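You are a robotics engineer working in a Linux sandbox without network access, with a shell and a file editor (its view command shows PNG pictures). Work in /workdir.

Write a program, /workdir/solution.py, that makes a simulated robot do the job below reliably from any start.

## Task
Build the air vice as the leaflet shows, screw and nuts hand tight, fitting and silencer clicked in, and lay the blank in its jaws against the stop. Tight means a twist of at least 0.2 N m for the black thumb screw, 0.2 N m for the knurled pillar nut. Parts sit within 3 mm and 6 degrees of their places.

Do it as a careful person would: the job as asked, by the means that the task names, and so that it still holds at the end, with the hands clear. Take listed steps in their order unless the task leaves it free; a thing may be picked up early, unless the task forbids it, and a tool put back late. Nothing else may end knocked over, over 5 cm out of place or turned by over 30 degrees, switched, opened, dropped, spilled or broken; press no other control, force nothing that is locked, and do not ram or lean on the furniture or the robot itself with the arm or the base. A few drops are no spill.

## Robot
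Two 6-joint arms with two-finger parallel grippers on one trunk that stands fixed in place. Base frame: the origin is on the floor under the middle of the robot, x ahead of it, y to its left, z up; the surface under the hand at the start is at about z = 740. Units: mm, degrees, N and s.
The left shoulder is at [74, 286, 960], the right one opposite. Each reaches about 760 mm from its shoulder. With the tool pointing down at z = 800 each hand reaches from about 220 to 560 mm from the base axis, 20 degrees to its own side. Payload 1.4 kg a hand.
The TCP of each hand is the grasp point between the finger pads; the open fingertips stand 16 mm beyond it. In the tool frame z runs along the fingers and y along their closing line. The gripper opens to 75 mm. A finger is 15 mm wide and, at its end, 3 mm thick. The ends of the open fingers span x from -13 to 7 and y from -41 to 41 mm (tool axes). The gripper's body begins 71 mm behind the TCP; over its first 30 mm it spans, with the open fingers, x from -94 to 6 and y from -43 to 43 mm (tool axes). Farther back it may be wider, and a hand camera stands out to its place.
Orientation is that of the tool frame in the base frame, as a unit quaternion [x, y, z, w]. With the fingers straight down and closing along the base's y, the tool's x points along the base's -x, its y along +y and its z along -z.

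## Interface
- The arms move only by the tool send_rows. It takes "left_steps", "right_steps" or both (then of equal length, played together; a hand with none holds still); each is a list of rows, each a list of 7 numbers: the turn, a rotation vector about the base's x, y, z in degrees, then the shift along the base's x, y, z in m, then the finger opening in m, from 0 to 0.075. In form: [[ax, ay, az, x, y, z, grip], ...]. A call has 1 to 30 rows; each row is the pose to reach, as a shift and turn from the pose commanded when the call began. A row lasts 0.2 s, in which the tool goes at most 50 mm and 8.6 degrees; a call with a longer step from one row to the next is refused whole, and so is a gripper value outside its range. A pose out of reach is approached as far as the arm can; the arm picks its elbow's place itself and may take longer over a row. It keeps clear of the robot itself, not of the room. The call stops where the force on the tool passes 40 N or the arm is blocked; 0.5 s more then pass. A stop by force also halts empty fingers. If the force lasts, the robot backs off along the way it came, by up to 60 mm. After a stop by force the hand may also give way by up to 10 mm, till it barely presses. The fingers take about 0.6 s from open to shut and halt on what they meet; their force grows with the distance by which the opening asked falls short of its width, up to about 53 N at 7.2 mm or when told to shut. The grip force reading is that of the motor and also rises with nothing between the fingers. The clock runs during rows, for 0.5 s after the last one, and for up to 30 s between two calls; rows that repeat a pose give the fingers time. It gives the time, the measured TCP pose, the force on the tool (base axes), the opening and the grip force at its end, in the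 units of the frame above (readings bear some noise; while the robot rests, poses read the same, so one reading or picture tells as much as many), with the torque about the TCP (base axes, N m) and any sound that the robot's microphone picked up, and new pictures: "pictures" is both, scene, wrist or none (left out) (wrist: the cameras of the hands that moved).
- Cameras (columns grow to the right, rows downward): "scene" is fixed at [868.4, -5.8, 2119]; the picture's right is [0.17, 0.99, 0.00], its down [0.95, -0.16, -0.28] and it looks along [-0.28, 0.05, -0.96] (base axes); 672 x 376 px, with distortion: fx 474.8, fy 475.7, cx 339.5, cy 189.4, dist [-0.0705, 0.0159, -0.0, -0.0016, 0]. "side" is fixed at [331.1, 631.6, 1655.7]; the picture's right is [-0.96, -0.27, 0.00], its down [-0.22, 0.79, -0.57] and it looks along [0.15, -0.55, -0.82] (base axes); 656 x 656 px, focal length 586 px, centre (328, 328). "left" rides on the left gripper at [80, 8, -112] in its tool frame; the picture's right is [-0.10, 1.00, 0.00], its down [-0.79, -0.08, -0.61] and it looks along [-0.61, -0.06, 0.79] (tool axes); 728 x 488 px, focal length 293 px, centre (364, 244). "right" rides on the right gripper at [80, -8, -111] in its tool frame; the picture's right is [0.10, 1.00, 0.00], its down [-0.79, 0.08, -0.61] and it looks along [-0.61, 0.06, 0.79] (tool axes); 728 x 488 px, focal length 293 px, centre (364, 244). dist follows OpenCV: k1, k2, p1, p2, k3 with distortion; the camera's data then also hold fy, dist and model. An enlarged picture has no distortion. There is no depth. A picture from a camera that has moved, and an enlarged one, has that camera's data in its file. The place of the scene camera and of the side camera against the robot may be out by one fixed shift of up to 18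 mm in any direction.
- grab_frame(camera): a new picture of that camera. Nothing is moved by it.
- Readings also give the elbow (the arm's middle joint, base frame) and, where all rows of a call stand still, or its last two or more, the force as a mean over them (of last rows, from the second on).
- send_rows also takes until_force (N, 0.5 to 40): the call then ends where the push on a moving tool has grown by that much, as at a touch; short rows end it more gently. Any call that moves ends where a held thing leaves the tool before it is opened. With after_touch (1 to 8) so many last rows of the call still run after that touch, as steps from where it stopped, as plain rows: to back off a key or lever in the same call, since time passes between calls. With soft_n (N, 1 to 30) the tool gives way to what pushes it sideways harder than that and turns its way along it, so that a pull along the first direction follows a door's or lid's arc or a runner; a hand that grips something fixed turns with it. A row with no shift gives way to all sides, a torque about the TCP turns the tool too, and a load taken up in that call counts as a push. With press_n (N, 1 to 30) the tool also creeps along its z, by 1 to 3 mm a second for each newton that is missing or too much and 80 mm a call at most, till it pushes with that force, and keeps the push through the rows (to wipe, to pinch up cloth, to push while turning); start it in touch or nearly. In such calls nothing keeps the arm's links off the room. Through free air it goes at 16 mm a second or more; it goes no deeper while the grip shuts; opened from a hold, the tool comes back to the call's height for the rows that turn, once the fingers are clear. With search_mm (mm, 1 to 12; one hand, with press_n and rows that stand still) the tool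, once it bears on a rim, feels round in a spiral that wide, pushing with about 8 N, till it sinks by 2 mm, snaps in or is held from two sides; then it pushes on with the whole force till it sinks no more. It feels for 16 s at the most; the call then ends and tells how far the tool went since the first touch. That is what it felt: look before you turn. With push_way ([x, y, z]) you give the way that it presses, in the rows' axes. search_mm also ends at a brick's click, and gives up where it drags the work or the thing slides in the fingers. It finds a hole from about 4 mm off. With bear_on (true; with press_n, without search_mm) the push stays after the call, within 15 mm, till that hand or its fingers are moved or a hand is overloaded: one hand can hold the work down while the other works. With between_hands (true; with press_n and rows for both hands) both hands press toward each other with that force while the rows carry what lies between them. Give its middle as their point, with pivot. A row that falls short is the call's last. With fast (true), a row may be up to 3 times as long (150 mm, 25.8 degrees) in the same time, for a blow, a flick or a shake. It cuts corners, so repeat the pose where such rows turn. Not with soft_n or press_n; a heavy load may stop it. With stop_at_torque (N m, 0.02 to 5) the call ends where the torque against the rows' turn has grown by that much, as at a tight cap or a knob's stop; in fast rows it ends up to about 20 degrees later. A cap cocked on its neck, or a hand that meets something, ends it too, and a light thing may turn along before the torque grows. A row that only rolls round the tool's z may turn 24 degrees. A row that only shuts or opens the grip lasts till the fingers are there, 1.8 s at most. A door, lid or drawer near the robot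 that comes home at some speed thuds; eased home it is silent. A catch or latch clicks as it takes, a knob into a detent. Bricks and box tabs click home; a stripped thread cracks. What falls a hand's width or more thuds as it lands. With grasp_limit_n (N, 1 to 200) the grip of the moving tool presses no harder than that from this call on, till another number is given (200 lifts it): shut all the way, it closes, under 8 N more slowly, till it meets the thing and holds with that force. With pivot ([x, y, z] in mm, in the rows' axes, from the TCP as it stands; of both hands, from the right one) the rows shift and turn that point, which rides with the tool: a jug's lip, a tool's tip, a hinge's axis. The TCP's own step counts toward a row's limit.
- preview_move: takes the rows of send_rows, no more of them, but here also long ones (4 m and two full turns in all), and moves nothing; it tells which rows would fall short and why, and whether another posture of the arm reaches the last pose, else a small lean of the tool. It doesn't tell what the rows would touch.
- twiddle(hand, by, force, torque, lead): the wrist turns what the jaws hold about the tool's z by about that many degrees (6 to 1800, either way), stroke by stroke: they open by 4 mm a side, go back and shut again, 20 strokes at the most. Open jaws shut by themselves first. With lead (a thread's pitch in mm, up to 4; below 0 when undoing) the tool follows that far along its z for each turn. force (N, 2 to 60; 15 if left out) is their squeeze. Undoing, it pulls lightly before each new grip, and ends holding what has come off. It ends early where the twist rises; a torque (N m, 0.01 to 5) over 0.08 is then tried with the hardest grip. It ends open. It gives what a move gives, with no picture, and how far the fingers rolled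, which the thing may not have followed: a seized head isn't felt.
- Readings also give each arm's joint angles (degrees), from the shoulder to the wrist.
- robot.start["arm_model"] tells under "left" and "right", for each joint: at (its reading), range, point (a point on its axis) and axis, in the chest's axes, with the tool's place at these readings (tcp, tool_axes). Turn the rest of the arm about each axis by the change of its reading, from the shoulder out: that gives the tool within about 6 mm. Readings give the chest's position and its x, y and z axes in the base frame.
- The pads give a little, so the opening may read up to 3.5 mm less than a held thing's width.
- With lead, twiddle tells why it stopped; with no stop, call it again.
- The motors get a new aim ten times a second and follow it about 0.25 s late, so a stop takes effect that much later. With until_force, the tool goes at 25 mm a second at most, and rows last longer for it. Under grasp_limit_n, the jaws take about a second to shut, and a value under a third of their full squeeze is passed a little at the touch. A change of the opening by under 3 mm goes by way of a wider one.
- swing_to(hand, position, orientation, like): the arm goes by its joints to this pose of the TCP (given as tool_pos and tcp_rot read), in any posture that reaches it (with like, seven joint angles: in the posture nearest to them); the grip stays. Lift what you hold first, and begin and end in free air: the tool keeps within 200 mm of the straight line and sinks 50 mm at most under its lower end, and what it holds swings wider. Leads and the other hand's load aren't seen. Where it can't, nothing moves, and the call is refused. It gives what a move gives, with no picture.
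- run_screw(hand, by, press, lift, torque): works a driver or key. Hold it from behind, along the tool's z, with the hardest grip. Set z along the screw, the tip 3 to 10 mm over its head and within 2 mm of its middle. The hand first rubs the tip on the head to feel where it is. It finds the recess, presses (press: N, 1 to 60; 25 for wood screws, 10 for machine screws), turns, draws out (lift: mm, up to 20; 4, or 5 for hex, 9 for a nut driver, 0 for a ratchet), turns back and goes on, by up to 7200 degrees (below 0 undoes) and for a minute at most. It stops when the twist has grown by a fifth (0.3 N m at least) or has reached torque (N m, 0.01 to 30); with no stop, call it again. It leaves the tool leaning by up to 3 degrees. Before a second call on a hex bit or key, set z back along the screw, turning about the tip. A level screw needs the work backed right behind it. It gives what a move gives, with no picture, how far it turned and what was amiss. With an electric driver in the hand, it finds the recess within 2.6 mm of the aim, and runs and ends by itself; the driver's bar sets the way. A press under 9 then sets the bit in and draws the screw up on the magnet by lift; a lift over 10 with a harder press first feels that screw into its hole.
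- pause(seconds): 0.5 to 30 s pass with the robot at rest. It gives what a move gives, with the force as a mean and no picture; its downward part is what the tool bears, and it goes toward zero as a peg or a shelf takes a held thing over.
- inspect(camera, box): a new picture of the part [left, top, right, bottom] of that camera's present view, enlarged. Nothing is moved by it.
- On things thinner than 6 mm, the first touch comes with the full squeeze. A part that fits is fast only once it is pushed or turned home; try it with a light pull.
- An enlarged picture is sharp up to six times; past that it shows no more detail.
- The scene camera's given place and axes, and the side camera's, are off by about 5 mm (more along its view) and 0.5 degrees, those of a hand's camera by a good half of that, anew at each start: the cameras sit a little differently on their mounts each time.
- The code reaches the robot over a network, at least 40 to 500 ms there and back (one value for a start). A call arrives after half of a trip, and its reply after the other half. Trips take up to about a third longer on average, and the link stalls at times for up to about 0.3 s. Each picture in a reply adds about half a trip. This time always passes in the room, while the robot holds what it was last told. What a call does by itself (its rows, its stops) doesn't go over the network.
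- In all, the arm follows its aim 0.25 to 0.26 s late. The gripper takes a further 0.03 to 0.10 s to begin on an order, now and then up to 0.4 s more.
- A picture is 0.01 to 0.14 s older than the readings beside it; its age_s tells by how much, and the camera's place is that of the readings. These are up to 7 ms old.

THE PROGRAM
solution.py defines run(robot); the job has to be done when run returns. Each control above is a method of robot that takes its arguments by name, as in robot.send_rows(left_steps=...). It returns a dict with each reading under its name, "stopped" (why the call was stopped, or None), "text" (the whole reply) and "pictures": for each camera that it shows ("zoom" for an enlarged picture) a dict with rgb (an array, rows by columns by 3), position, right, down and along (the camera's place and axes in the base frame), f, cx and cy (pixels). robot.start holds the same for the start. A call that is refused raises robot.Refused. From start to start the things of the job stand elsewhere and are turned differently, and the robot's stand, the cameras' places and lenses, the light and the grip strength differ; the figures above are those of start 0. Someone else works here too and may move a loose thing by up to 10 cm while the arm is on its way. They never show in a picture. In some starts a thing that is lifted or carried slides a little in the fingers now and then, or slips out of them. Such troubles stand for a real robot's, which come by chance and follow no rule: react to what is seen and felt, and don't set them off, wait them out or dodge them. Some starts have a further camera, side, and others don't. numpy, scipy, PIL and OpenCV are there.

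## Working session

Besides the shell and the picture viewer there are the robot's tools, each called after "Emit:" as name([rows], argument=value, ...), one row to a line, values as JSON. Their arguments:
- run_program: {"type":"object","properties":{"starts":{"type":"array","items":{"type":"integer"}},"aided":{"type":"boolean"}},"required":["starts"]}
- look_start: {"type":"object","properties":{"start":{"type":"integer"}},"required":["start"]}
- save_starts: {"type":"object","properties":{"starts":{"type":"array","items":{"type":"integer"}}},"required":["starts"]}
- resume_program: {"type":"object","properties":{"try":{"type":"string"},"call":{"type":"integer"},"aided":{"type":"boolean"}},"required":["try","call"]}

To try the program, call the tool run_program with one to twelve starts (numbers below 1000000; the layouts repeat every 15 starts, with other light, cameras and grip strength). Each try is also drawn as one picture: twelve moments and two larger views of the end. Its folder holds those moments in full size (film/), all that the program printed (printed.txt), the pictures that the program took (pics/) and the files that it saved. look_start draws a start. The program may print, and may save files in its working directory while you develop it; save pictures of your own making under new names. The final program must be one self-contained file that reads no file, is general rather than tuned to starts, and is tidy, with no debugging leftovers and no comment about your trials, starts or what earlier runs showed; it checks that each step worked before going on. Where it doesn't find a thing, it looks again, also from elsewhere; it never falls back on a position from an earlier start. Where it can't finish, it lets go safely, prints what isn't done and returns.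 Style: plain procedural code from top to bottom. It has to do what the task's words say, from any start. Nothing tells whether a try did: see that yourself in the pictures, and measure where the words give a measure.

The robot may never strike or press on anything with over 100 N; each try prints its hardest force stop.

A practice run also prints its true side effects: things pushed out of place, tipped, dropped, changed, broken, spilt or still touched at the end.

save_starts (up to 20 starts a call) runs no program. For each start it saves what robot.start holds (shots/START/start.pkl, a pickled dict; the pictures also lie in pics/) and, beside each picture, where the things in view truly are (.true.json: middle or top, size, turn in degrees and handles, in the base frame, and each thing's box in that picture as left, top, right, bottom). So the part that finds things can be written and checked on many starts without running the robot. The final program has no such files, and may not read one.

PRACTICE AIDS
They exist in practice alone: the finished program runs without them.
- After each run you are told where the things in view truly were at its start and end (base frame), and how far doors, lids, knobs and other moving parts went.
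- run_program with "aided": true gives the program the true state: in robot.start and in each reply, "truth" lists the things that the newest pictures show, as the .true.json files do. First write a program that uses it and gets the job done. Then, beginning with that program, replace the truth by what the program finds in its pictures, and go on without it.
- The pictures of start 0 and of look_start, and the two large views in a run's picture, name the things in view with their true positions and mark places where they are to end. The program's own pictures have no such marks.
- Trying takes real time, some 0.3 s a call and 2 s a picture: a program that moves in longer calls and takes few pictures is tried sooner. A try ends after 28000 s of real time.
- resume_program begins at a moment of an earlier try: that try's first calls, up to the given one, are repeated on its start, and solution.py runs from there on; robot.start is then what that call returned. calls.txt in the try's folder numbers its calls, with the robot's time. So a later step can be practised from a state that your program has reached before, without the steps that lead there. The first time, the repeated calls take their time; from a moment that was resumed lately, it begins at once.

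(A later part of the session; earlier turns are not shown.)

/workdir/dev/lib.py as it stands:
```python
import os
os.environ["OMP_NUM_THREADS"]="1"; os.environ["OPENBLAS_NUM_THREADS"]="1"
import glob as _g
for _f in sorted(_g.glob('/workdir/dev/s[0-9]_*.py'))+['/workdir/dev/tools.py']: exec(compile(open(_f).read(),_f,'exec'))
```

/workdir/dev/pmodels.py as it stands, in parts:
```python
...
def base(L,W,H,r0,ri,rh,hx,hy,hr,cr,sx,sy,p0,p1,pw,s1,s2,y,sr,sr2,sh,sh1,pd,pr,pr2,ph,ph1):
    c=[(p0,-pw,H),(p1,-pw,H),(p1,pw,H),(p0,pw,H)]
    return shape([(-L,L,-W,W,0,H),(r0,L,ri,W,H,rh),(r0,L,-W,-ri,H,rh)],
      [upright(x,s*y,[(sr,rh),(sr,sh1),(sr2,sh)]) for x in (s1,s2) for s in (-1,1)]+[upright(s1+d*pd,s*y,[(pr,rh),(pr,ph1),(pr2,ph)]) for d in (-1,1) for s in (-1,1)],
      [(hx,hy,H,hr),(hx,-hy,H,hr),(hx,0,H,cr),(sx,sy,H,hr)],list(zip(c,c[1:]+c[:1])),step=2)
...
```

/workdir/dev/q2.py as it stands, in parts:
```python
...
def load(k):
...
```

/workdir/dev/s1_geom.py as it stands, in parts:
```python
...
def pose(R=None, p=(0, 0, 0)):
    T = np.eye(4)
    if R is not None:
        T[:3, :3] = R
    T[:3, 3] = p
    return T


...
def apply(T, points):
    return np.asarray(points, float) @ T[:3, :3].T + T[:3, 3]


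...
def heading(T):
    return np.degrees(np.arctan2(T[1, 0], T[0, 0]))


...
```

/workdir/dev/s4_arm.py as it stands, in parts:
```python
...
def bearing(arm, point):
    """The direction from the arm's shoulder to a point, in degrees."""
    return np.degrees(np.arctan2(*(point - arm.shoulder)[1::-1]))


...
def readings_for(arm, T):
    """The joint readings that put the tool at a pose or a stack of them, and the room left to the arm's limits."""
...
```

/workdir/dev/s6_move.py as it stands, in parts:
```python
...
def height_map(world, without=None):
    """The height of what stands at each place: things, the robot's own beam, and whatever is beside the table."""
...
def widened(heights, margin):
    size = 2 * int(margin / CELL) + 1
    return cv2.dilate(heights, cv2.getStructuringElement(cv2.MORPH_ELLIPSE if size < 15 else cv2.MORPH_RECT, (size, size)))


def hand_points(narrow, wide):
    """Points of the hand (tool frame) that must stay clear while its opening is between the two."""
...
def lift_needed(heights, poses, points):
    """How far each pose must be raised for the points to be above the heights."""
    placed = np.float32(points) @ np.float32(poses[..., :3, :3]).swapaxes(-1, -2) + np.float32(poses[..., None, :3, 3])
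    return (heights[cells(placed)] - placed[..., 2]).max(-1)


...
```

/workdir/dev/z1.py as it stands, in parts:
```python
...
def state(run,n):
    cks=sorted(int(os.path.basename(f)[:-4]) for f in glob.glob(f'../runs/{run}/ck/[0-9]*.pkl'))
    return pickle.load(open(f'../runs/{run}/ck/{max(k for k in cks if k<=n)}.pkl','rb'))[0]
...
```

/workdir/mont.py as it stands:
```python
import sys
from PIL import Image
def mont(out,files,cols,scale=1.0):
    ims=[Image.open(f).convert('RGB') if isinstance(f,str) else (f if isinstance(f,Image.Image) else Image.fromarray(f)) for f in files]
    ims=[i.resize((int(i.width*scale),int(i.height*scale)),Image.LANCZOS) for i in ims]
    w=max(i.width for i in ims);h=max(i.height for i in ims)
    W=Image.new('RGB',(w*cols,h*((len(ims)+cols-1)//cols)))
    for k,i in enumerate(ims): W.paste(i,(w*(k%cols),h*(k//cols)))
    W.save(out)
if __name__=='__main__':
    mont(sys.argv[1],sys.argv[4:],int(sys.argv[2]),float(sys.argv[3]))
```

```bash
cd /workdir; cat dev/s7_look.py; cat dev/tools.py; cat devsol.py; cat dev/R dev/S dev/G
```

```text
# ---------------------------------------------------------------- looking

def hand_shapes(arm):
    T, (swing, shoulder, elbow) = hand(arm), arm.angles[:3]
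    upper = pose(rz(swing), arm.shoulder + arm.error[:3]) @ pose(ry(shoulder), (OFFSET, 0, 0))
    return [dict(kind="finger", T=T @ pose(p=(0, arm.opening / 2, 0)), grown=1.0),
            dict(kind="thumb", T=T @ pose(p=(0, -arm.opening / 2, 0)), grown=1.0), dict(kind="palm", T=T),
            dict(kind="limb", T=upper), dict(kind="limb", T=upper @ pose(ry(elbow - CROOK), UP * UPPER_ARM))]


def solids(world, *without):
    """Everything that can hide something else."""
    found = list(world.things)
    for arm in world.arms:
        found += hand_shapes(arm) if not arm.parked else []
        if arm.held:
            arm.held["T"] = hand(arm) @ arm.held["in_hand"]
            found.append(arm.held)
    return [solid for solid in found if not any(solid is other for other in without)]


def pixels_in(picture, view, points):
    """Where points show in a camera's whole picture, distortion and all."""
    offsets = project(view, points)[0] - view["c"]
    k1, k2 = picture["dist"][:2] if picture.get("dist") is not None else (0, 0)
    r2 = np.minimum(np.square(offsets / view["f"]).sum(1, keepdims=True), 1.5)
    return view["c"] + offsets * (1 + k1 * r2 + k2 * r2 ** 2)


def enlarged(world, camera, size, centre, zoom):
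    half = size / zoom / 2
    centre = np.clip(centre, half, size - half)
    box = np.rint(np.r_[centre - half, centre + half]).astype(int).tolist()
    return world.robot.inspect(camera=camera, box=box)["pictures"]["zoom"]


def camera_view(world, camera, T, points=None, most=6.0):
    """A new view from a camera at pose T, enlarged to the points if there are any."""
    if points is None:
        picture = world.robot.grab_frame(camera=camera)["pictures"][camera]
    else:
        picture = world.robot.start["pictures"][camera]
        whole = dict(make_view(picture), T=T)
        at = pixels_in(picture, whole, points).clip(0, whole["size"])
        zoom = np.clip((whole["size"] / (np.ptp(at, axis=0) + 1)).min(), 1.2, most)
        picture = enlarged(world, camera, whole["size"], (at.min(0) + at.max(0)) / 2, zoom)
    return dict(make_view(picture), T=T)


def hand_view(world, arm, points=None):
    return camera_view(world, arm.name, hand(arm) @ arm.camera, points, 3.5)


def around(thing, margin):
    """The corners of a box around a thing."""
    corners = apply(thing["T"], SHAPES[thing["kind"]]["corners"])
    return np.array(list(itertools.product(*zip(corners.min(0) - margin, corners.max(0) + margin))))


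def mount_camera(world, arm):
    """Finds how the hand camera sits on the hand, from how it sees the open fingers."""
    view = make_view(world.robot.start["pictures"][arm.name], inv(tool_pose(arm, arm.angles)[0]))
    fingers = [dict(kind=kind, T=pose(p=(0, side * OPEN / 2, 0))) for kind, side in (("finger", 1), ("thumb", -1))]
    result = search(fingers, [view], [], spread(3, 0.3), view["T"][:3, 3], 12, 0)
    arm.camera = inv(result["X"]) @ view["T"] if result["support"] > 0.5 else view["T"]


def vice(world):
    return [world.base] + [thing for thing in world.things if thing.get("home")]


def follow_vice(world):
    """Notes how the vice has slid on the table, from a new view of the scene camera, which it gives."""
    view = camera_view(world, "scene", world.cameras["scene"], around(world.base, 25))
    parts = vice(world)
    result = search(parts, [view], solids(world, *parts), spread((4, 4, 0.01), (0.01, 0.01, 1)), middle(world.base), 4)
    trace("vice", result["support"], result["count"], pose_twist(result["X"], middle(world.base)) * DEG)
    if result["support"] < 0.45 - 20 / (result["count"] + 1):
        raise Trouble("the vice is not where it was")
    for thing in parts if result["support"] * result["count"] > 120 else ():
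        thing["T"] = result["X"] @ thing["T"]
    return view


def take_bearings(world, arm, views):
    """Corrects the arm's error, and the views, by where they show the vice. Tells whether they do."""
    arm.local, before = np.eye(4), hand(arm)
    T, J = hand(arm), tool_pose(arm, arm.angles)[1]
    H = np.c_[np.eye(6, 3), J, J @ sag(arm.angles)]
    noise = spread(0.7, 0.15) * max(stretch(arm.angles), 1) ** 3 + 0.15 ** 2 * np.outer(J[:, 0], J[:, 0])
    prior = H @ arm.doubt @ H.T + 4 * noise
    for view in views:
        view["T"] = T @ arm.camera
    tries = 48 if np.trace(prior[3:, 3:]) > np.radians(1.5) ** 2 else 4
    result = search(vice(world), views, solids(world, *vice(world)), prior, T[:3, 3], tries)
    seen = result["support"] > 0.5 and result["count"] > 60
    if seen:
        twist = pose_twist(inv(result["X"]), T[:3, 3])
        gain = arm.doubt @ H.T @ np.linalg.inv(H @ arm.doubt @ H.T + noise + np.linalg.pinv(result["known"]))
        arm.error = arm.error + gain @ twist
        arm.doubt = 1.03 * (arm.doubt - gain @ H @ arm.doubt)
    arm.local = (inv(result["X"]) @ T if seen else before) @ inv(hand(arm))
    for view in views:
        view["T"] = hand(arm) @ arm.camera
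    trace("bearings", arm.name, result["support"], result["count"], pose_twist(inv(result["X"]), T[:3, 3]) * DEG, arm.error)
    return seen


def find_vice(world, arm, *views):
    """Notes where the vice is and where the hand is against it. Gives the scene camera's view of it."""
    view = follow_vice(world)
    if not take_bearings(world, arm, [hand_view(world, arm), *views]):
        raise Trouble("the %s hand's camera does not find the vice" % arm.name)
    return view


def use(world, arm):
    for other in world.arms:
        if other is not arm:
            park(world, other)


def outlooks(world, arm, centre, distances, spots):
    """Tool poses in free air from which the hand camera has centre at one of the spots of its picture."""
    poses = []
    for turn, tilt, distance, spot in itertools.product(range(-90, 91, 30), (-30, -10, 10, 35), distances, spots):
        R = rz(bearing(arm, centre) + turn) @ ry(-tilt) @ DOWN
        poses.append(pose(R, centre - R @ apply(arm.camera, distance * unit(np.r_[spot, 1]))))
    poses = np.array(poses)
    clear = lift_needed(widened(height_map(world), 30), poses, hand_points(OPEN, OPEN)) < -35
    return poses[clear & (readings_for(arm, poses)[1] > 8)]


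def calibrate(world, arm):
    """Measures the arm's error by looking at the base from the postures that tell most about it."""
    use(world, arm)
    centre, seen = middle(world.base), 0
    poses = outlooks(world, arm, centre, (260, 340, 420), ((0, 0), (-0.4, 0), (0.4, 0), (0, -0.4), (0, 0.4)))
    choices = [(T, np.c_[np.eye(6, 3), tool_pose(arm, angles)[1], np.zeros(6)] / max(stretch(angles), 1) ** 1.5)
               for T, angles in zip(poses, reaching(arm, poses))]
    for _ in range(min(10, len(choices))):
        gains = [np.linalg.det(H @ arm.doubt @ H.T + spread(1, 0.2)) for _, H in choices]
        near = [np.linalg.norm(T[:3, 3] - centre) for T, _ in choices]
        travel(world, arm, choices.pop(np.argmax(gains / np.power(near, 2)) if seen else np.argmin(near))[0])
        seen += take_bearings(world, arm, [hand_view(world, arm, around(world.base, 10 if seen > 2 else 50))])
        if seen == 5:
            return
    raise Trouble("the %s hand's camera does not find the base" % arm.name)


def viewpoints(world, centre):
    """Takes a hand camera close to a point, from one side and then from another. Yields its arm at each."""
    arm = min(world.arms, key=lambda arm: abs(np.linalg.norm(centre - arm.shoulder) - 450) + 40 * arm.parked)
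    use(world, arm)
    poses = outlooks(world, arm, centre, (210, 260, 330, 420), ((0, -0.45), (0, 0)))
    eyes = (poses @ arm.camera)[:, :3, 3] - centre
    costs = np.linalg.norm(eyes, axis=1) / 300 - np.minimum(unit(eyes)[:, 2], 0.92)
    for _ in poses[:2]:
        travel(world, arm, poses[costs.argmin()], OPEN)
        yield arm
        costs = costs + 3 * np.maximum(unit(eyes) @ unit(eyes[costs.argmin()]), 0.72)


def clash(thing, other):
    """The share of a thing that would lie in the solid of another."""
    model = SHAPES[thing["kind"]]
    body = apply(thing["T"], np.vstack([0.6 * piece + 0.4 * centre for piece, centre in zip(model["pieces"], model["centres"])]))
    within, local = inside(body, other, -1), apply(inv(other["T"]), body)
    for x, y, _, radius in SHAPES[other["kind"]]["holes"]:
        within &= np.linalg.norm(local[:, :2] - (x, y), axis=1) > radius + 1
    return within.mean()


def discount(view, thing, things):
    """Weakens a known thing's edges in the view's coarse maps."""
    X = search([thing], [view], things, spread(2, 0.5), middle(thing), 1)["X"]
    weights = np.ones(edge_maps(view, 2).shape[1:], np.float32)
    for pixel in project(view, apply(X, visible_edges(view, [thing], things, 4.0, 9999)[0]))[0] / 4:
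        cv2.circle(weights, np.rint(pixel).astype(int), 3, 0.2, -1)
    edge_maps(view, 2)[:] = edge_maps(view, 2) * weights


def identify(views, things, kinds, centre):
    """The thing of those kinds that the views show best near centre, in whatever pose, besides the known things."""
    grid, guesses = np.mgrid[-24:25:1.5, -24:25:1.5, -21:22:3].reshape(3, -1).T + centre, []
    for thing in things:
        if np.linalg.norm(middle(thing) - centre) < SHAPES[thing["kind"]]["radius"] + 40:
            grid = grid[~inside(grid, thing, -1) | (grid[:, 2] == grid[:, 2].max())]
            for view in views:
                discount(view, thing, things)
    shifts = [np.rint((project(view, grid)[0] - project(view, centre)[0]) / 4 + 45).clip(0, 90).astype(int) for view in views]
    for kind in kinds:
        tilts = [resting(kind, ry(tilt)) for tilt in range(0, 181, 15)] if kind in ROUND else rests(kind)
        for rest in tilts:
            for turn in range(0, 360, 360 if kind in ROUND and abs(rest[2, 2]) > 0.99 else 12):
                thing = dict(kind=kind, T=pose(rz(turn)) @ rest)
                scores = -1.0 * (grid[:, 2] < TABLE + middle(thing)[2] - 6)
                thing["T"] = shifted(thing["T"], centre - middle(thing))
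                for view, shift in zip(views, shifts):
                    match = edge_scores(view, *visible_edges(view, [thing], [], 6.0, 80)[:2], 2, 45)
                    scores += (0.2 * match + cv2.dilate(match, np.ones((5, 5))))[shift[:, 1], shift[:, 0]]
                guesses.append((scores.max(), dict(thing, T=shifted(thing["T"], grid[scores.argmax()] - centre))))
    found = []
    for score, thing in sorted(guesses, key=lambda guess: -guess[0])[:14]:
        slips = [search([thing], [view], things, spread(2.5, 0.01), middle(thing), 1)["X"] for view in views]
        agreeing = [dict(view, T=inv(X) @ view["T"]) for view, X in zip(views, slips)]
        thing["T"] = fit([thing], agreeing, things, spread(3, 8), middle(thing), 2.5, most=200)["X"] @ thing["T"]
        fits = [fit([thing], [view], things, spread(1.5, 1), middle(thing), 1.5, most=200) for view in agreeing]
        thing["T"] = shifted(thing["T"], np.mean([pose_twist(X, middle(thing))[:3] for X in slips], axis=0))
        whole = [len(visible_edges(view, [thing], [], most=200)[0]) for view in views]
        clear = np.mean([f["support"] * min(1, f["count"] / max(0.5 * count, 60)) for f, count in zip(fits, whole)])
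        found.append(dict(thing, clear=clear - 0.6 * sum(clash(thing, other) for other in things), doubt=1.5))
    return max(found, key=lambda thing: thing["clear"])


def examine(world, centre, kinds):
    """Looks closely at a place, and adds the thing of those kinds that is there. Tells whether there is one."""
    box = centre + (30 + max(SHAPES[kind]["radius"] for kind in kinds)) * np.vstack([np.eye(3), -np.eye(3)])
    views = [hand_view(world, arm, box) for arm in viewpoints(world, centre)]
    if not views:
        return False
    thing = identify(views, world.things, kinds, centre)
    trace("examine", kinds, centre.round(), thing["kind"], thing["clear"], middle(thing).round(), lean(thing["T"]))
    for view in views:
        trace_view("examine", view, [thing], world.things)
    axis, ray = thing["T"][:3, 2], sum(unit(view["T"][:3, 3] - centre) for view in views)
    if abs(axis[2]) > 0.996:
        thing["T"] = about(turn_onto(axis, UP * np.sign(axis[2])), middle(thing)) @ thing["T"]
    for gap in around(thing, 0)[0, 2] - np.array([TABLE, TABLE + RACK_TOP]):
        thing["T"] = shifted(thing["T"], -ray / ray[2] * gap * (abs(gap) < 6))
    world.things += [thing] if thing["clear"] > 0.58 else []
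    return thing["clear"] > 0.58


def missing(world):
    return [kind for kind, number in KINDS.items() if len(of_kind(world.things, kind)) < number]


def seek(world):
    """Examines the odd spots of the view from above while parts are missing, those last that have shown nothing before."""
    heights = widened(height_map(world), 6).clip(TABLE, TABLE + 60)
    levels = [(pixel, heights[cells(on_level(world.top, pixel, TABLE + 25))]) for pixel in odd_spots(world.top, world.things, world.table)]
    spots = [on_level(world.top, pixel, max(level + 5, TABLE + 18)) for pixel, level in levels]
    for spot in sorted(spots, key=lambda spot: sum(np.linalg.norm(spot - other) < 15 for other in world.barren)):
        if set(missing(world)) - {"spacer"} and not examine(world, spot, missing(world)):
            world.barren.append(spot)


def overview(world, camera, area, zoom):
    """A view from above on area (x0, x1, y0, y1), joined from enlarged pictures of a fixed camera."""
    picture = world.robot.grab_frame(camera=camera)["pictures"][camera]
    whole = make_view(picture)
    whole["T"] = world.cameras.setdefault(camera, whole["T"])
    spots = np.array(list(itertools.product(np.arange(*area[:2], 15), np.arange(*area[2:], 15), [TABLE + 10])))
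    at = pixels_in(picture, whole, spots)
    at, tile, views = at[(at > 0).all(1) & (at < whole["size"]).all(1)], whole["size"] / zoom * 0.94, [whole]
    for v in np.arange(at[:, 1].min(initial=9999), at[:, 1].max(initial=0), tile[1]):
        row = at[np.abs(at[:, 1] - v - tile[1] / 2) <= tile[1] / 2 + 1, 0]
        for u in np.arange(row.min(), row.max() + 0.1, tile[0]):
            views.append(dict(make_view(enlarged(world, camera, whole["size"], (u, v) + tile / 2, zoom)), T=whole["T"]))
    top = overhead(views, area)
    table_top(top)
    return top


def find_parts(world):
    """Adds the standing parts that the view from above shows and that aren't known yet."""
    for rounds, least in ((False, 0.95), (True, 1.1)):
        find(world.top, world.things, {kind: n for kind, n in KINDS.items() if (kind in ROUND) == rounds}, least, world.ghosts)


def survey(world):
    """Finds the table and the things on it with the scene camera."""
    whole = make_view(world.robot.grab_frame(camera="scene")["pictures"]["scene"])
    world.table = table_top(overhead([whole], (100, 1100, -950, 950), 1.0))
    low, high = world.table.min(0), world.table.max(0)
    world.area = (low[0] - 25, low[0] + 540, max(low[1], -760), min(high[1], 760))
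    world.top = top = overview(world, "scene", world.area, 4)
    find(top, world.things, dict(base=1), 0.6)
    if not world.things:
        raise Trouble("the base is not to be seen")
    world.base = base = world.things[0]
    base["T"] = fit([base], [top], [], spread(20, (0.01, 0.01, 1)), middle(base), 4)["X"] @ base["T"]
    top["T"], world.cameras["scene"] = (shifted(T, UP * (TABLE - base["T"][2, 3])) for T in (top["T"], world.cameras["scene"]))
    base.update(T=pose(rz(heading(base["T"])), (*base["T"][:2, 3], TABLE)), doubt=0)
    find(top, world.things, dict(leaflet=1, rack=1), 0.5)
    find_parts(world)
    trace_view("survey", top, world.things)


def wake(world):
    """Clears the arms from the table, finds the things on it and calibrates the arms."""
    take(world, world.robot.start)
    for arm in world.arms:
        mount_camera(world, arm)
    for arm in world.arms:
        swing_aside(world, arm)
    survey(world)
    left, right = world.arms
    calibrate(world, right)
    left.error[:3], left.doubt[:3, :3] = right.error[:3], right.doubt[:3, :3] + np.eye(3) * 9
    calibrate(world, left)
    seek(world)
import pickle,sys,glob,json
sys.path.insert(0,'/workdir')
from mont import mont
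np.set_printoptions(precision=2,suppress=True,linewidth=200)
def overlay(view,things,blockers=(),im=None,col=(0,255,0),s=1):
    if im is None: im=cv2.resize(view['image'],None,fx=s,fy=s,interpolation=cv2.INTER_CUBIC)
    P,_,_=visible_edges(view,things,blockers,4/s,5000)
    for u,v in (project(view,P)[0]+.5)*s-.5: cv2.circle(im,(int(round(u*8)),int(round(v*8))),6,col,-1,cv2.LINE_AA,3)
    return im
def truth(i):
    d={}
    for f in glob.glob(f'/workdir/shots/{i}/pics/*.true.json'):
        for t in json.load(open(f))['things']: d[(t['name'],tuple(t['centre']))]=t
    return [tthing(t) for t in d.values()]
KIND={'short dowel pin':'dowel','fixed jaw':'fixed','sliding jaw':'slider','keeper strip':'keeper','stepped soft jaw':'soft','air cylinder':'cylinder','rod guard':'guard','orange tipped stop pin':'pin','trial blank':'blank','black thumb screw':'screw','knurled pillar nut':'nut'}
def tthing(t):
    k=KIND[t['name']]; R=rz(t['yaw'])
    return dict(kind=k,T=pose(R,np.array(t['centre'])-R@SHAPES[k]['middle']),tilt=t['tilt'])
def fit_dims(kind,obs,fixed=(),rounds=5,sig=1.5):
    # obs: list of dict(views,T,blockers,prior)
    f,d=PM[kind]; names=[n for n in d if n not in fixed]; d0=dict(d)
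    for n in names: d[n]+=np.random.uniform(-.01,.01)
    for rd in range(rounds):
        SHAPES[kind]=f(**d); S0=SHAPES[kind]
        pert=[f(**{**d,n:d[n]+1e-5}) for n in names]
        n=len(names); A=np.zeros((n+6*len(obs),)*2); b=np.zeros(len(A)); rms=[]
        A[:n,:n]=np.eye(n)/sig**2; b[:n]=[(d0[k]-d[k])/sig**2 for k in names]
        for oi,o in enumerate(obs):
            sl=np.r_[np.arange(n),n+6*oi+np.arange(6)]; th=dict(kind=kind,T=o['T'])
            A[np.ix_(sl[n:],sl[n:])]+=np.linalg.inv(o.get('prior',spread(5,3)))*(30 if 'mean' in o else 1)
            if 'mean' in o: b[sl[n:]]-=30*np.linalg.inv(o['prior'])@pose_twist(o['T']@inv(o['mean']),o['mean'][:3,3])
            for v in o['views']:
                eye=v['T'][:3,3]; SHAPES[kind]=S0; P,D,_=outline(th,eye); dP=[]
                for S in pert: SHAPES[kind]=S; dP.append((outline(th,eye)[0]-P)/1e-5)
                SHAPES[kind]=S0
                at,z=project(v,P); k=(z>20)&(at>5).all(1)&(at<v['size']-6).all(1)&~hidden(P,eye,[th]+o.get('blockers',[]))
                if k.sum()<5: continue
                P,D,z=P[k],D[k],z[k]; dP=np.array(dP)[:,k]; at,N=edge_normals(v,P,D)
                w=max(1.0,np.median(v['f']/z)*[1,.6,.35,.2,.1,.1,.1,.1][rd]); off,st=edges_across(v,at,N,min(2*w+1,9.9))
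                W=st*np.exp(-.5*(off/w)**2); tot=W.sum(1); e=(W**2*off).sum(1)/((W**2).sum(1)+1e-12)
                push=(np.c_[N*v['f'],-((at-v['c'])*N).sum(1)]/z[:,None])@v['T'][:3,:3].T
                J=np.c_[(dP*push).sum(2).T,push,np.cross(P-o['T'][:3,3],push)]; tr=tot**2/(tot**2+.08)
                A[np.ix_(sl,sl)]+=J.T@(J*tr[:,None]); b[sl]+=J.T@(tr*e); rms.append((np.sqrt((tr*e*e).sum()/tr.sum()),tr.mean()))
        x=np.linalg.solve(A,b)
        for i,k in enumerate(names): d[k]+=x[i]
        for oi,o in enumerate(obs): o['T']=twist_pose(x[n+6*oi:n+6*oi+6],o['T'][:3,3])@o['T']
    SHAPES[kind]=f(**d); sd=np.sqrt(np.diag(np.linalg.inv(A)))
    print(kind,' '.join('%s=%.2f%s'%(k,d[k],'(%.1f)'%s if s>.1 else '') for k,s in zip(names,sd)),'| rms,found',np.mean(rms,0))
def save_dims(): json.dump({k:v[1] for k,v in PM.items()},open('/workdir/dev/dims.json','w'))
def tool(r,h): return pose(Rotation.from_quat(r[h+'_tcp_rot']).as_matrix(),r[h+'_tool_pos'])
def rectify(v,T,ax,lim,at,s=5,g=10):
    # plane of frame T spanned by axes ax=(i,j); lim=(a0,a1,b0,b1); third coordinate = at
    a=np.arange(lim[0],lim[1],1/s); b=np.arange(lim[2],lim[3],1/s); P=np.full((len(b),len(a),3),float(at))
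    P[...,ax[0]]=a[None]; P[...,ax[1]]=b[:,None]
    im=cv2.remap(v['image'],project(v,apply(T,P))[0].astype(np.float32),None,cv2.INTER_CUBIC); o=im.copy()
    for x in np.arange(np.ceil(lim[0]/g)*g,lim[1],g): u=int((x-lim[0])*s); cv2.line(o,(u,0),(u,len(b)),(255,255,0)); cv2.putText(im,'%g'%x,(u+1,10),0,.35,(255,255,255)); cv2.putText(o,'%g'%x,(u+1,10),0,.35,(255,255,255))
    for y in np.arange(np.ceil(lim[2]/g)*g,lim[3],g): u=int((y-lim[2])*s); cv2.line(o,(0,u),(len(a),u),(255,255,0)); cv2.putText(im,'%g'%y,(1,u-1),0,.35,(255,255,255)); cv2.putText(o,'%g'%y,(1,u-1),0,.35,(255,255,255))
    return cv2.addWeighted(im,.75,o,.25,0)
# ---- development tracing (not in the final program)
import time,os,copy
DEG=np.array([1,1,1,57.3,57.3,57.3]); _L={'n':0,'t':0,'pic':0,'t0':time.time()}
def trace(*a):
    if a[0]=='TROUBLE': LIMIT['troubles']-=1
    with open('log.txt','a') as f: print('[%d %.0fs %.0fr]'%(_L['n'],_L['t'],time.time()-_L['t0']),*[('%.2f'%x if isinstance(x,(float,np.floating)) else x) for x in a],file=f)
def trace_view(name,view,things,blockers=()):
    os.makedirs('o',exist_ok=True); _L['pic']+=1
    cv2.imwrite('o/%04d_%d_%s.jpg'%(_L['n'],_L['pic'],name),(overlay(view,things,blockers) if things else view['image'])[...,::-1])
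LIMIT=dict(real=3600,troubles=8)
class Cap(BaseException): pass
class Spy:
    def __init__(s,robot): s.r=robot; s.start=robot.start; s.Refused=robot.Refused; s.truth=None
    def __getattr__(s,k):
        def f(**kw):
            if time.time()-_L['t0']>LIMIT['real'] or LIMIT['troubles']<0: raise Cap()
            r=getattr(s.r,k)(**kw); _L['n']+=1; _L['t']=r.get('time_s',_L['t'])
            if r.get('truth'): s.truth=r['truth']
            if r.get('stopped'): trace('STOPPED',r['stopped'])
            for l in r.get('text','').split('\n'):
                if l and k in ('send_rows','swing_to') and not l.startswith(('left','right','stop','time_s','chest','truth')): trace('TEXT',l[:300])
            return r
        return f
def checkpoint(world,name,say=True):
    os.makedirs('ck',exist_ok=True)
    if not os.path.exists('ck/start.pkl'): pickle.dump(world.robot.start,open('ck/start.pkl','wb'))
    w=copy.copy(world); w.robot=None; w.grasps={}; w.top=None; pickle.dump((w,dict(_L)),open('ck/%d.pkl'%_L['n'],'wb'))
    if say: trace('CHECKPOINT',name)
def restore(robot,path,n=None):
    if n is None: world,L,start=pickle.load(open(path,'rb'))
    else: (world,L),start=(pickle.load(open(f'/workdir/runs/{path}/ck/{k}.pkl','rb')) for k in (n,'start'))
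    _L.update(n=L['n'],t=L['t']); world.robot=robot; robot.start=start; world.grasps={}; world.clicked=False; world.ghosts=getattr(world,"ghosts",[]); world.barren=getattr(world,"barren",[]); [vars(a).setdefault("failures",[]) for a in world.arms]; return world
_drive=drive
def drive(world,*a,**k):
    r=_drive(world,*a,**k); checkpoint(world,'',False); return r
def true_of(world,name):
    t=world.robot.truth or []
    return [(x['centre'],x['yaw'],x['tilt']) for x in (t if isinstance(t,list) else t['things']) if name in x['name']]
import sys
sys.path.insert(0,'/workdir/dev')
import lib
from lib import Spy,Cap,LIMIT
def run(robot):
    LIMIT.update(real=3600,troubles=10)
    try: lib.run(Spy(robot))
    except Cap: print('CAPPED')
#!/bin/bash
# R run call first last : solution.py that resumes steps first..last
cat > /workdir/solution.py <<F
import sys
sys.path.insert(0,'/workdir/dev')
from lib import *
def run(robot):
    LIMIT.update(real=${REAL:-1500},troubles=${TR:-4})
    world=restore(Spy(robot),'$1',$2)
    try:
        $5
        for k in range($3,$4+1): print(k,fit_part(world,*STEPS[k]))
    except Cap: print('CAPPED')
F
#!/bin/bash
for r in "$@"; do echo "== $r"; grep -E "TROUBLE|DONE" /workdir/runs/$r/log.txt | sed -E 's/^\[([0-9]+) [0-9]+s [0-9]+r\]/\1/; s/stopped in row [0-9]+ \((.)[a-z]* hand\): the/\1/' | cut -c1-48 | tr '\n' ';' | sed 's/TROUBLE/T/g; s/DONE //g; s/ the / /g'; echo; done
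#!/bin/bash
# G run from to [extra grep -v patterns]: log between two calls
d=/workdir/runs/$1; a=$2; b=$3; shift 3; v="-e TEXT.left -e TEXT.right -e TEXT.stop"; for p in "$@"; do v="$v -e $p"; done
awk -v a=$a -v b=$b '{n=substr($1,2)+0} n>=a&&n<=b' $d/log.txt | grep -v $v | sed -E 's/  */ /g; s/\[ /[/g; s/^\[([0-9]+) [0-9]+s [0-9]+r\]/\1/; s/ \]/]/g' | cut -c1-${W:-130}
```

```bash
cd /workdir/dev; cat q2.py; cat z1.py; cat z3.py; cat tl.py; ls /workdir/runs | tail -32 | tr '\n' ' '
```

```text
from lib import *
def trace(*a): pass
import lib; lib.trace=trace
def load(k):
    if k in (0,8,11,14):
        n=38 if k==11 else 37
        w=pickle.load(open(f'../runs/031_start{k}/ck/{n}.pkl','rb'))[0]
        D,_=pickle.load(open(f'../runs/031_start{k}/D.pkl','rb'))
        for c,vs in D:
            near=min(w.things,key=lambda t:np.linalg.norm(middle(t)-c)); kind=near['kind'] if k!=8 else 'nut'
            if k==8 or (kind=='silencer' and k!=11):
                if k!=8: forget(w,near)
                t=identify(vs,w.things,[kind],c)
                if k!=8: t['T'][2,3]+=TABLE-around(t,0)[0,2]
                w.things.append(t)
        if k==11:
            t=of_kind(w.things,'fitting')[0]; t['T']=pose(rz(180),(206,-353,TABLE))@resting('fitting',ry(90))
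    elif k in (12,13): w=pickle.load(open(sorted(glob.glob(f'../runs/029_start{k}/ck/4?.pkl'))[0],'rb'))[0]
    else:
        things,tb,_=pickle.load(open(f'W{k}.pkl','rb'))
        w=SimpleNamespace(arms=[make_arm('left',1),make_arm('right',-1)],things=things,table=tb,base=things[0])
    w.grasps={}
    for a in w.arms: a.local=np.eye(4); a.failures=[]
    return w
def chain(w,k,only=None):
    out=[]
    for kind,place in STEPS:
        goal=SimpleNamespace(**dict(vars(place),T=w.base['T']@place.T)); things=[t for t in of_kind(w.things,kind) if not t.get('home')]; s=kind+':'; t0=time.time()
        thing=things[0]
        for hop in range(6) if only is None or kind in only else ():
            p=min((plan(w,t,goal) for t in things),key=lambda p:p.total); thing=p.thing; things=[thing]
            if p.total>=NEVER: s+=' NEVER%s'%middle(thing)[:2].round(); break
            forget(w,thing); p.arm.held=thing; thing['in_hand']=inv(p.T)@thing['T']
            if p.rough: thing['in_hand']=about((nearest_alike(kind,inv(p.G),thing['in_hand'])@inv(thing['in_hand']))[:3,:3],PAD)@thing['in_hand']
            t=choose_site(w,p.arm,p.sites,p.width); H=hand_for(p.arm,t.T); p.arm.held=None; thing['T']=settled(kind,t.T) if kind in ROUND and not t.entry else t.T; w.things.append(thing)
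            s+=' %s%s%.0f/%.0f>%.0f'%(p.arm.name[0],'~'*p.rough,p.cost,180-lean(p.T),180-lean(H))+('=%.0f'%t.cost if t.final else '(%.0f)'%lean(t.T))
            if t.final: break
        thing.update(T=shifted(goal.T,-UP*THREAD*(kind in THREADED)),home=True)
        if only is None or kind in only:
            if kind in THREADED: a,poses,op=best_stroke(w,thing); s+=' S%s%d/%.0f'%(a.name[0],len(poses)*5-5,180-lean(poses[0]))
            out.append(s+(' %.0fs'%(time.time()-t0) if time.time()-t0>8 else ''))
    print(k,'; '.join(out),flush=True)
if __name__=='__main__':
    only=[a for a in sys.argv[1:] if not a.isdigit()] or None
    for k in [int(a) for a in sys.argv[1:] if a.isdigit()]: chain(load(k),k,only)
from lib import *
import re
from PIL import Image
def load_view(run,n,T):
    calls=[int(l.split()[0]) for l in open(f'../runs/{run}/calls.txt') if l.split()[-1] in ('inspect','grab_frame')]
    files=sorted(glob.glob(f'../runs/{run}/pics/*.png'),key=lambda f:int(os.path.basename(f).split('_')[0]))
    f=[files[calls.index(n)-len(calls)]]
    j=json.load(open(f[0][:-4]+'.json')); j['rgb']=np.array(Image.open(f[0]).convert('RGB'))
    return dict(make_view(j),T=T)
def state(run,n):
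    cks=sorted(int(os.path.basename(f)[:-4]) for f in glob.glob(f'../runs/{run}/ck/[0-9]*.pkl'))
    return pickle.load(open(f'../runs/{run}/ck/{max(k for k in cks if k<=n)}.pkl','rb'))[0]
if __name__=='__main__':
  for run in sys.argv[1:]:
    for l in open(f'../runs/{run}/log.txt'):
        m=re.match(r'\[(\d+) .*?\] closely (\w+) (\S+) \d+ \[(.*?)\]',l)
        if not m: continue
        n=int(m[1]); w=state(run,n); arm=[a for a in w.arms if not a.parked][0]
        th=min(of_kind(w.things,m[2]),key=lambda t:np.linalg.norm(middle(t)-hand(arm)[:3,3]))
        v=load_view(run,n,hand(arm)@arm.camera)
        if v is None: continue
        r=search([th],[v],solids(w,th),spread((4,4,6),(.5,.5,2)),middle(th),16)
        sd=np.sqrt(np.diag(np.linalg.inv(r['known']+np.linalg.inv(spread((4,4,6),(.5,.5,2))))))[2]
        print(run[-2:],n,arm.name[0],m[2][:5],'%.2f>%.2f'%(float(m[3]),r['support']),'z %.1f>%.1f(%.1f)'%(float(m[4].split()[2]),pose_twist(r['X'],middle(th))[2],sd),middle(th)[:2].round().astype(int),arm.angles[1:4].round().astype(int))
from z1 import *
run=sys.argv[1]; T={int(l.split()[0]):float(l.split()[1]) for l in open(f'../runs/{run}/calls.txt')}
for n in range(int(sys.argv[2]),int(sys.argv[3])+1):
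    if not os.path.exists(f'../runs/{run}/ck/{n}.pkl'): continue
    w=state(run,n); a=[a for a in w.arms if not a.parked][0]; q,short=joint_angles(a,a.sent)
    f=lambda v,d=1:' '.join('%.*f'%(d,x) for x in v)
    print(n,'%.1fs'%(T[n]-T[n-1]),'q',f(a.angles,0),'| q-cmd',f(a.angles-q),'| pad',f(apply(hand(a),PAD*.6)),'| F',f(a.force,0),'| M',f(a.moment,2),'| op',a.opening)
import sys,re
run=sys.argv[1]; out=[]; k=0
for l in open(f'/workdir/runs/{run}/log.txt'):
    n=int(re.match(r'\[(\d+)',l).group(1)); b=re.sub(r'\s+',' ',l.split(']',1)[1]).strip().replace('[ ','[').replace(' ]',']')
    w=b.split(); vec=lambda:[float(x) for x in re.search(r'\[(.*?)\]',b).group(1).split()]
    if w[0]=='stroke': out.append('\n%d %s:'%(n,b[7:]))
    elif w[0]=='turned':
        if max(map(abs,vec()))>5.5: out.append(' %d%s'%(n,[round(x) for x in vec()]))
    elif w[0]=='left' and w[2]=='False': out.append(' |%s|'%w[1])
    elif w[0]=='twist': out.append('.' if abs(float(w[2]))<.12 else ' %d'%(100*float(w[2])))
    elif w[0]=='TROUBLE' and re.search('force|tight|blocked',b): out.append(' <%d %s>'%(n,b[8:25]))
    elif w[0] in ('vice','group') and w[1]!='rack':
        v=vec()
        if abs(v[0])+abs(v[1])>1.5 or abs(v[5])>0.5: out.append(' {%d vice %.0f %.0f %.1f}'%(n,v[0],v[1],v[5]+(float(w[3]) if w[0]=='group' else 0)))
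print(''.join(out))
029_start12 029_start13 029_start2 029_start9 030_start12 031_start0 031_start11 031_start14 031_start8 032_start17 032_start22 032_start24 032_start29 033_start29 034_start11 035_start29 036_start0 036_start3 036_start4 036_start6 037_start0 038_start0 039_start3 040_start30 040_start34 040_start36 040_start39 041_start38 041_start41 041_start45 041_start49 042_start49 
```

```bash
cd /workdir/dev; for r in 040_start36 040_start39 040_start30 041_start38 041_start45 041_start41 041_start49; do echo "== $r"; python3 tl.py $r | cut -c1-260; done; python3 - <<E
from q2 import *
for k in range(15):
    w=load(k); print(k, w.base['T'][:2,3].round(), round(heading(w.base['T'])), w.table.min(0)[:2].round(), end=' | ')
E
```

```text
== 040_start36

179 left 215 tilt 10.00 44 7.50: 31 48 20 37 36 46 54
385 left 110 tilt 35.00 43 7.50: 407[-1, 1, -13] 435[4, -13, -3] <437 the nut does not >
451 left 110 tilt 35.00 43 0: 40 43 36 28 23 20. 46 40 40 34 23 24 15. 46 47 43 39 35 33 26 21 14 26 35 35 44 52
529 left 100 tilt 50.00 38.00 7.50: 579[1, -2, -12] 581[3, -8, -4] <583 the nut does not >
597 left 100 tilt 50.00 38.00 0: 604[3, -10, 1] <606 the nut does not >
620 left 100 tilt 50.00 38.00 0:.. 22 38 39 56
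661 left 220 tilt 5.00 43 7.50: 23 33 31 38 40 47 46 56
720 left 215 tilt 10.00 34.00 7.50: 729[-1, 0, -6] 35 51
== 040_start39

172 left 215 tilt 10.00 44 7.50: 35 49 57
323 left 90 tilt 35.00 43 7.50: 347[-1, 2, -9] 357[0, 0, -9] 33 38 31 28 34 22 15. 42 59
417 left 85 tilt 50.00 38.00 7.50: 443[-1, 0, -6] 22 21. 24 17 17. 36 27 28 23 20 23 27 37 52 {519 vice -6 -3 4.0}
527 left 215 tilt 5.00 43 7.50:
568 left 215 tilt 5.00 43 0.03:
587 left 215 tilt 5.00 43 0.03: 30 45 48 53
624 left 175 tilt 15.00 34.00 7.50: 24 16 21 34 42 45 53
== 040_start30

157 left 215 tilt 10.00 44 7.50: 34 46 53
358 left 80 tilt 35.00 43 7.50: 416[0, 0, -9] 420[6, -9, -1] <422 the nut does not >
436 left 85 tilt 35.00 43 0: 31 27 30 28 19. 38 46 54
485 left 85 tilt 50.00 38.00 7.50: 543[6, -11, 2] <545 the nut does not >
559 left 85 tilt 50.00 38.00 0:.. 17 30 35 38 47 54
602 left 215 tilt 5.00 43 7.50:
646 left 215 tilt 5.00 43 0.03: 33 43 41 43 41 35 28 27 21 15.
683 left 215 tilt 5.00 43 0: <694 the nut does not >
708 left 215 tilt 5.00 43 0:
729 left 215 tilt 5.00 43 0:
752 left 215 tilt 5.00 43 0: 20 25 28 40 56
788 left 220 tilt 10.00 34.00 7.50: 39 43 52 <946 stopped in row 13>
== 041_start38

141 left 220 tilt 5.00 44 7.50:..... 33 41 49 |-0.11|
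322 left 110 tilt 35.00 43 7.50:..... 16 19 30 28 |-0.14| 26 26 42 46 |-0.24|
415 left 100 tilt 50.00 38.00 7.50:..... 23 24 37 |-0.14| 33 37 34 20 23 39 54 |-0.30|
499 left 220 tilt 0.00 43 7.50:.... 13 30 46 49 |-0.11|
554 left 215 tilt 10.00 34.00 7.50:.......... 12 25 32 42 48 |-0.42|
== 041_start45

156 left 215 tilt 10.00 44 7.50: 164[-1, -1, -6].... 35 41 46 |-0.07|
343 left 85 tilt 40.00 43 7.50:... 15 28 38 42 |-0.08|
424 left 85 tilt 50.00 38.00 7.50:..... 23 |-0.10| 34 35 41 40 |-0.18|
541 left 220 tilt 5.00 43 7.50:..... 16 17 28 41 45 |-0.22|
614 left 220 tilt 10.00 34.00 7.50:....... 22 24 |-0.22| 44 53 |-0.27|
== 041_start41

124 left 220 tilt 0.00 44 7.50:.... 18 37 43 |-0.10|
285 right 220 tilt 0.00 43 7.50:.... 14 35 44 35 30 30 16 56 56 |-0.20|
343 right 215 tilt 0.00 38.00 7.50:...... 20 35 37 47 |-0.21|
397 right 220 tilt 0.00 43 7.50:..... 22 19 34 44 49 |-0.16|
471 right 220 tilt 0.00 34.00 7.50:..... 18 23 25 39 41 |-0.20|
== 041_start49

140 left 130 tilt 35.00 44 7.50: 172[-1, -2, -7] <175 stopped in row 3 >
187 left 130 tilt 35.00 44 0.73:...... 21 43 35 38 24 |-0.14| 34 45 53 |-0.21|
340 left 60 tilt 50.00 43 7.50: 412[-5, 3, -19] |0.42|.......... 20 25. 39 45 |-0.21|
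455 left 60 tilt 50.00 38.00 7.50: 513[-3, 5, -9] |1.88|. <523 stopped in row 3 > {535 vice -2 -0 1.3}
535 left 60 tilt 50.00 38.00 1.41: 546[-8, 5, -10] |0.80|. 555[-12, -6, -16] |0.35|.. <565 the nut does not > {577 vice -62 -101 60.7}
577 left 55 tilt 55.00 34.00 0.24:.................. 24 37 36 32 27 24 15 |-0.75| 42 38 |-0.80|
650 right 125 tilt 35.00 43 7.50: 658[-2, 3, -14] |6.63|............... 20 17 27 28 |-0.21| 52 48 |-0.27|
734 right 95 tilt 40.00 34.00 7.50: 740[2, -2, 6] 746[-4, 0, -9] |6.18|....... <758 stopped in row 4 >
770 right 95 tilt 40.00 34.00 5.85: 777[3, -2, 10] |5.52|....... 790[0, -1, -7] 808[-10, 5, -17] |1.89|. 815[-2, -1, -6] 823[-8, 4, -14] |0.21|. <829 the nut does not >
841 right 95 tilt 40.00 34.00 0.16:........... 22 38 36 41 36 33 22 28 43 |-0.56| <876 stopped in row 4 >
888 right 95 tilt 40.00 34.00 0: 24 |-0.05| 35 37 32 20 48 64 |-0.17|
0 [531. 166.] -91 [ 322. -494.] | 1 [573.  44.] -90 [ 370. -608.] | 2 [397. -94.] -90 [ 192. -749.] | 3 [531. 151.] -90 [ 332. -501.] | 4 [569. 101.] -90 [ 366. -554.] | 5 [541.  67.] -90 [ 337. -591.] | 6 [539. 156.] -90 [ 338. -500.] | 7 [526. 113.] -90 [ 320. -537.] | 8 [526. 148.] -90 [ 326. -508.] | 9 [539. 144.] -90 [ 336. -512.] | 10 [583. 218.] -90 [ 378. -434.] | 11 [392. -98.] -90 [ 188. -758.] | Traceback (most recent call last):
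  File "<stdin>", line 3, in <module>
  File "/workdir/dev/q2.py", line 18, in load
    elif k in (12,13): w=pickle.load(open(sorted(glob.glob(f'../runs/029_start{k}/ck/4?.pkl'))[0],'rb'))[0]
                                          ~~~~~~~~~~~~~~~~~~~~~~~~~~~~~~~~~~~~~~~~~~~~~~~~~~~~^^^
IndexError: list index out of range
```

```bash
cd /workdir/dev; cat > y1.py <<'E'
from z1 import *
def table(w,thing):
    point, _, width, _, _ = PINCHES[thing["kind"]][0]
    head=apply(thing['T'],point); H=height_map(w,thing); Hw=widened(H,9)
    body = np.array([p for p in hand_points(width, width + 18) if p[2] < -40])
    print(thing['kind'],head.round())
    for arm in w.arms:
        print(arm.name,'dist',np.linalg.norm((head-arm.shoulder-arm.error[:3])[:2]).round())
        for tilt in range(20,61,5):
            turns=range(60,-61,-10)
            poses=np.array([pose(R,head-R@PAD*.6) for R in [rz(bearing(arm, head) + t) @ ry(-tilt) @ DOWN for t in turns]])
            q,room=readings_for(arm,poses); cl=-lift_needed(Hw,poses,body)
            if (room>0).any(): print('  %2d'%tilt,' '.join('%3d/%-2d'%(a[2],min(c,99)) if r>0 else '   -  ' for a,r,c in zip(q,room,cl)))
if __name__=='__main__':
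    w=state(sys.argv[1],int(sys.argv[2]))
    th=[t for t in w.things if t.get('home') and t['kind'] in THREADED][-1]
    th['T'][2,3]=TABLE+(RAIL+10 if th['kind']=='nut' else DECK-10)
    table(w,th)
E
python3 y1.py 041_start49 345; python3 y1.py 041_start49 460;  python3 y1.py 041_start49 655; python3 y1.py 041_start38 420
```

```text
nut [635.  87. 809.]
left dist 613.0
  35    -      -      -    33/41  41/41  46/50  47/52  46/52  42/51  34/28    -      -      -  
  40    -      -    37/38  49/38  56/38  59/46  60/49  59/49  56/40  50/16  39/9     -      -  
  45    -    32/31  50/35  60/35  66/35  69/42  70/45  69/45  66/28  61/4   52/-3  35/-7    -  
  50    -    44/19  59/31  68/31  74/31  77/38  78/42  78/39  75/16  69/2   61/-16  47/-20    -  
  55    -    52/7   66/20  75/27  81/27  84/33  85/32  84/26  81/4   76/-19  68/-29  55/-33  28/-29
  60  33/-8  59/-4  72/8   81/23  86/23  90/31  91/21  90/9   87/-7  82/-31  74/-46  61/-46  39/-41
right dist 714.0
  60    -      -      -      -      -    36/-17  39/-8  37/5   27/15    -      -      -      -  
nut [635.   8. 809.]
left dist 645.0
  40    -      -      -      -    25/38  34/38  37/38  35/35  27/35    -      -      -      -  
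  45    -      -      -    36/35  46/35  51/35  53/31  52/26  47/24  38/23    -      -      -  
  50    -      -    35/31  50/27  58/27  62/31  64/19  62/14  59/16  51/11  38/16    -      -  
  55    -      -    47/25  59/24  67/24  70/26  72/7   71/3   67/4   61/0   49/4   24/22    -  
  60    -    36/18  56/10  67/8   73/8   77/9   78/-4  77/-8  74/-7  68/-10  58/-7  40/9     -  
right dist 675.0
  50    -      -      -      -    36/31  43/29  46/31  44/31  38/31    -      -      -      -  
  55    -      -      -    38/28  50/25  55/16  57/25  56/26  52/24  42/13    -      -      -  
  60    -      -    31/24  50/18  59/11  64/4   66/11  65/15  61/8   53/8   38/10    -      -  
nut [506. -54. 809.]
left dist 571.0
  25    -      -    31/61  39/61  43/57  46/57  47/47  46/43  44/43  39/57  32/57    -      -  
  30    -    37/65  47/65  53/60  57/55  60/54  61/35  60/30  58/30  54/39  48/55  38/55    -  
  35  32/72  48/70  57/64  64/58  68/58  70/46  71/22  71/18  68/22  64/28  58/52  49/52  34/52
  40  42/61  56/69  66/69  72/62  77/55  79/33  80/9   79/5   77/9   73/16  67/40  58/49  44/49
  45  49/50  63/66  73/66  80/59  84/52  87/20  88/-3  87/-7  85/-3  80/4   74/28  64/45  50/45
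  50  54/38  69/56  79/55  86/55  91/39  93/7   94/-16  94/-20  91/-16  87/-7  80/16  70/39  56/42
  55  59/27  74/43  85/43  92/43  96/26  99/-5 100/-29  99/-33  97/-29  92/-19  85/4   76/26  61/32
  60  63/15  79/31  89/31  96/31 101/13 104/-18 105/-41 104/-46 102/-46  97/-31  90/-7  80/9   65/21
right dist 532.0
  20  41/69  47/67  51/64  54/67  56/70  57/70  58/70  58/66  57/63  55/63  52/59  48/59  43/59
  25  49/69  56/54  61/39  64/43  67/73  69/73  69/70  69/66  68/66  66/61  62/57  58/57  52/57
  30  55/70  63/32  69/26  73/30  76/68  78/75  79/75  79/70  77/65  75/60  71/60  65/55  58/54
  35  60/68  69/19  76/13  81/18  84/65  86/70  87/72  87/70  85/70  82/64  78/58  72/51  64/41
  40  65/53  75/6   82/0   88/5   91/62  94/62  95/61  94/70  93/69  89/62  84/62  78/40  69/30
  45  68/40  79/-6  88/-12  94/-7  98/57 100/59 101/59 101/64  99/69  95/64  90/59  83/28  73/20
  50  72/27  84/-19  93/-25  99/-20 104/44 106/55 107/55 107/55 105/56 101/55  95/48  88/16  77/7 
  55  75/16  88/-32  97/-38 104/-33 109/31 111/43 113/27 112/43 110/43 106/43 100/36  92/4   81/-9
  60  78/4   92/-44 101/-50 108/-46 113/18 116/31 117/15 117/26 114/31 110/31 104/24  96/-7  84/-22
nut [593.  48. 809.]
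left dist 570.0
  25    -      -    30/46  38/46  43/46  45/46  46/46  45/45  43/46  38/46  30/46    -      -  
  30    -    36/44  47/44  53/44  57/44  59/44  60/44  59/42  57/42  53/44  47/44  37/44    -  
  35  32/41  48/41  57/41  63/41  68/41  70/41  71/41  70/39  68/39  64/41  57/41  48/41  33/41
  40  42/38  56/38  66/38  72/38  76/38  79/38  80/38  79/35  77/35  72/34  66/34  57/38  42/38
  45  49/35  63/35  73/35  80/35  84/35  87/35  87/31  87/26  84/24  80/22  73/28  64/35  49/35
  50  54/31  69/31  79/31  86/31  91/31  93/31  94/20  93/14  91/16  86/11  79/16  70/31  55/31
  55  59/27  74/27  85/27  92/27  96/27  99/27 100/7   99/3   96/4   92/0   85/0   75/22  60/10
  60  64/7   79/19  89/15  96/23 101/23 104/21 105/-4 104/-8 101/-7  97/-11  90/-11  80/9   65/9 
right dist 643.0
  40    -      -      -      -    32/38  38/38  40/38  37/38  30/38    -      -      -      -  
  45    -      -      -    41/35  49/35  53/35  55/35  53/35  48/35  39/35    -      -      -  
  50    -      -    41/31  53/31  60/31  64/31  65/31  64/31  59/31  52/31  37/31    -      -  
  55    -    30/36  52/27  62/27  69/27  72/26  73/26  72/27  68/27  61/27  49/27    -      -  
  60    -    43/31  60/23  69/23  75/17  79/7   80/12  78/19  75/15  68/23  57/23  38/9     -  
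```

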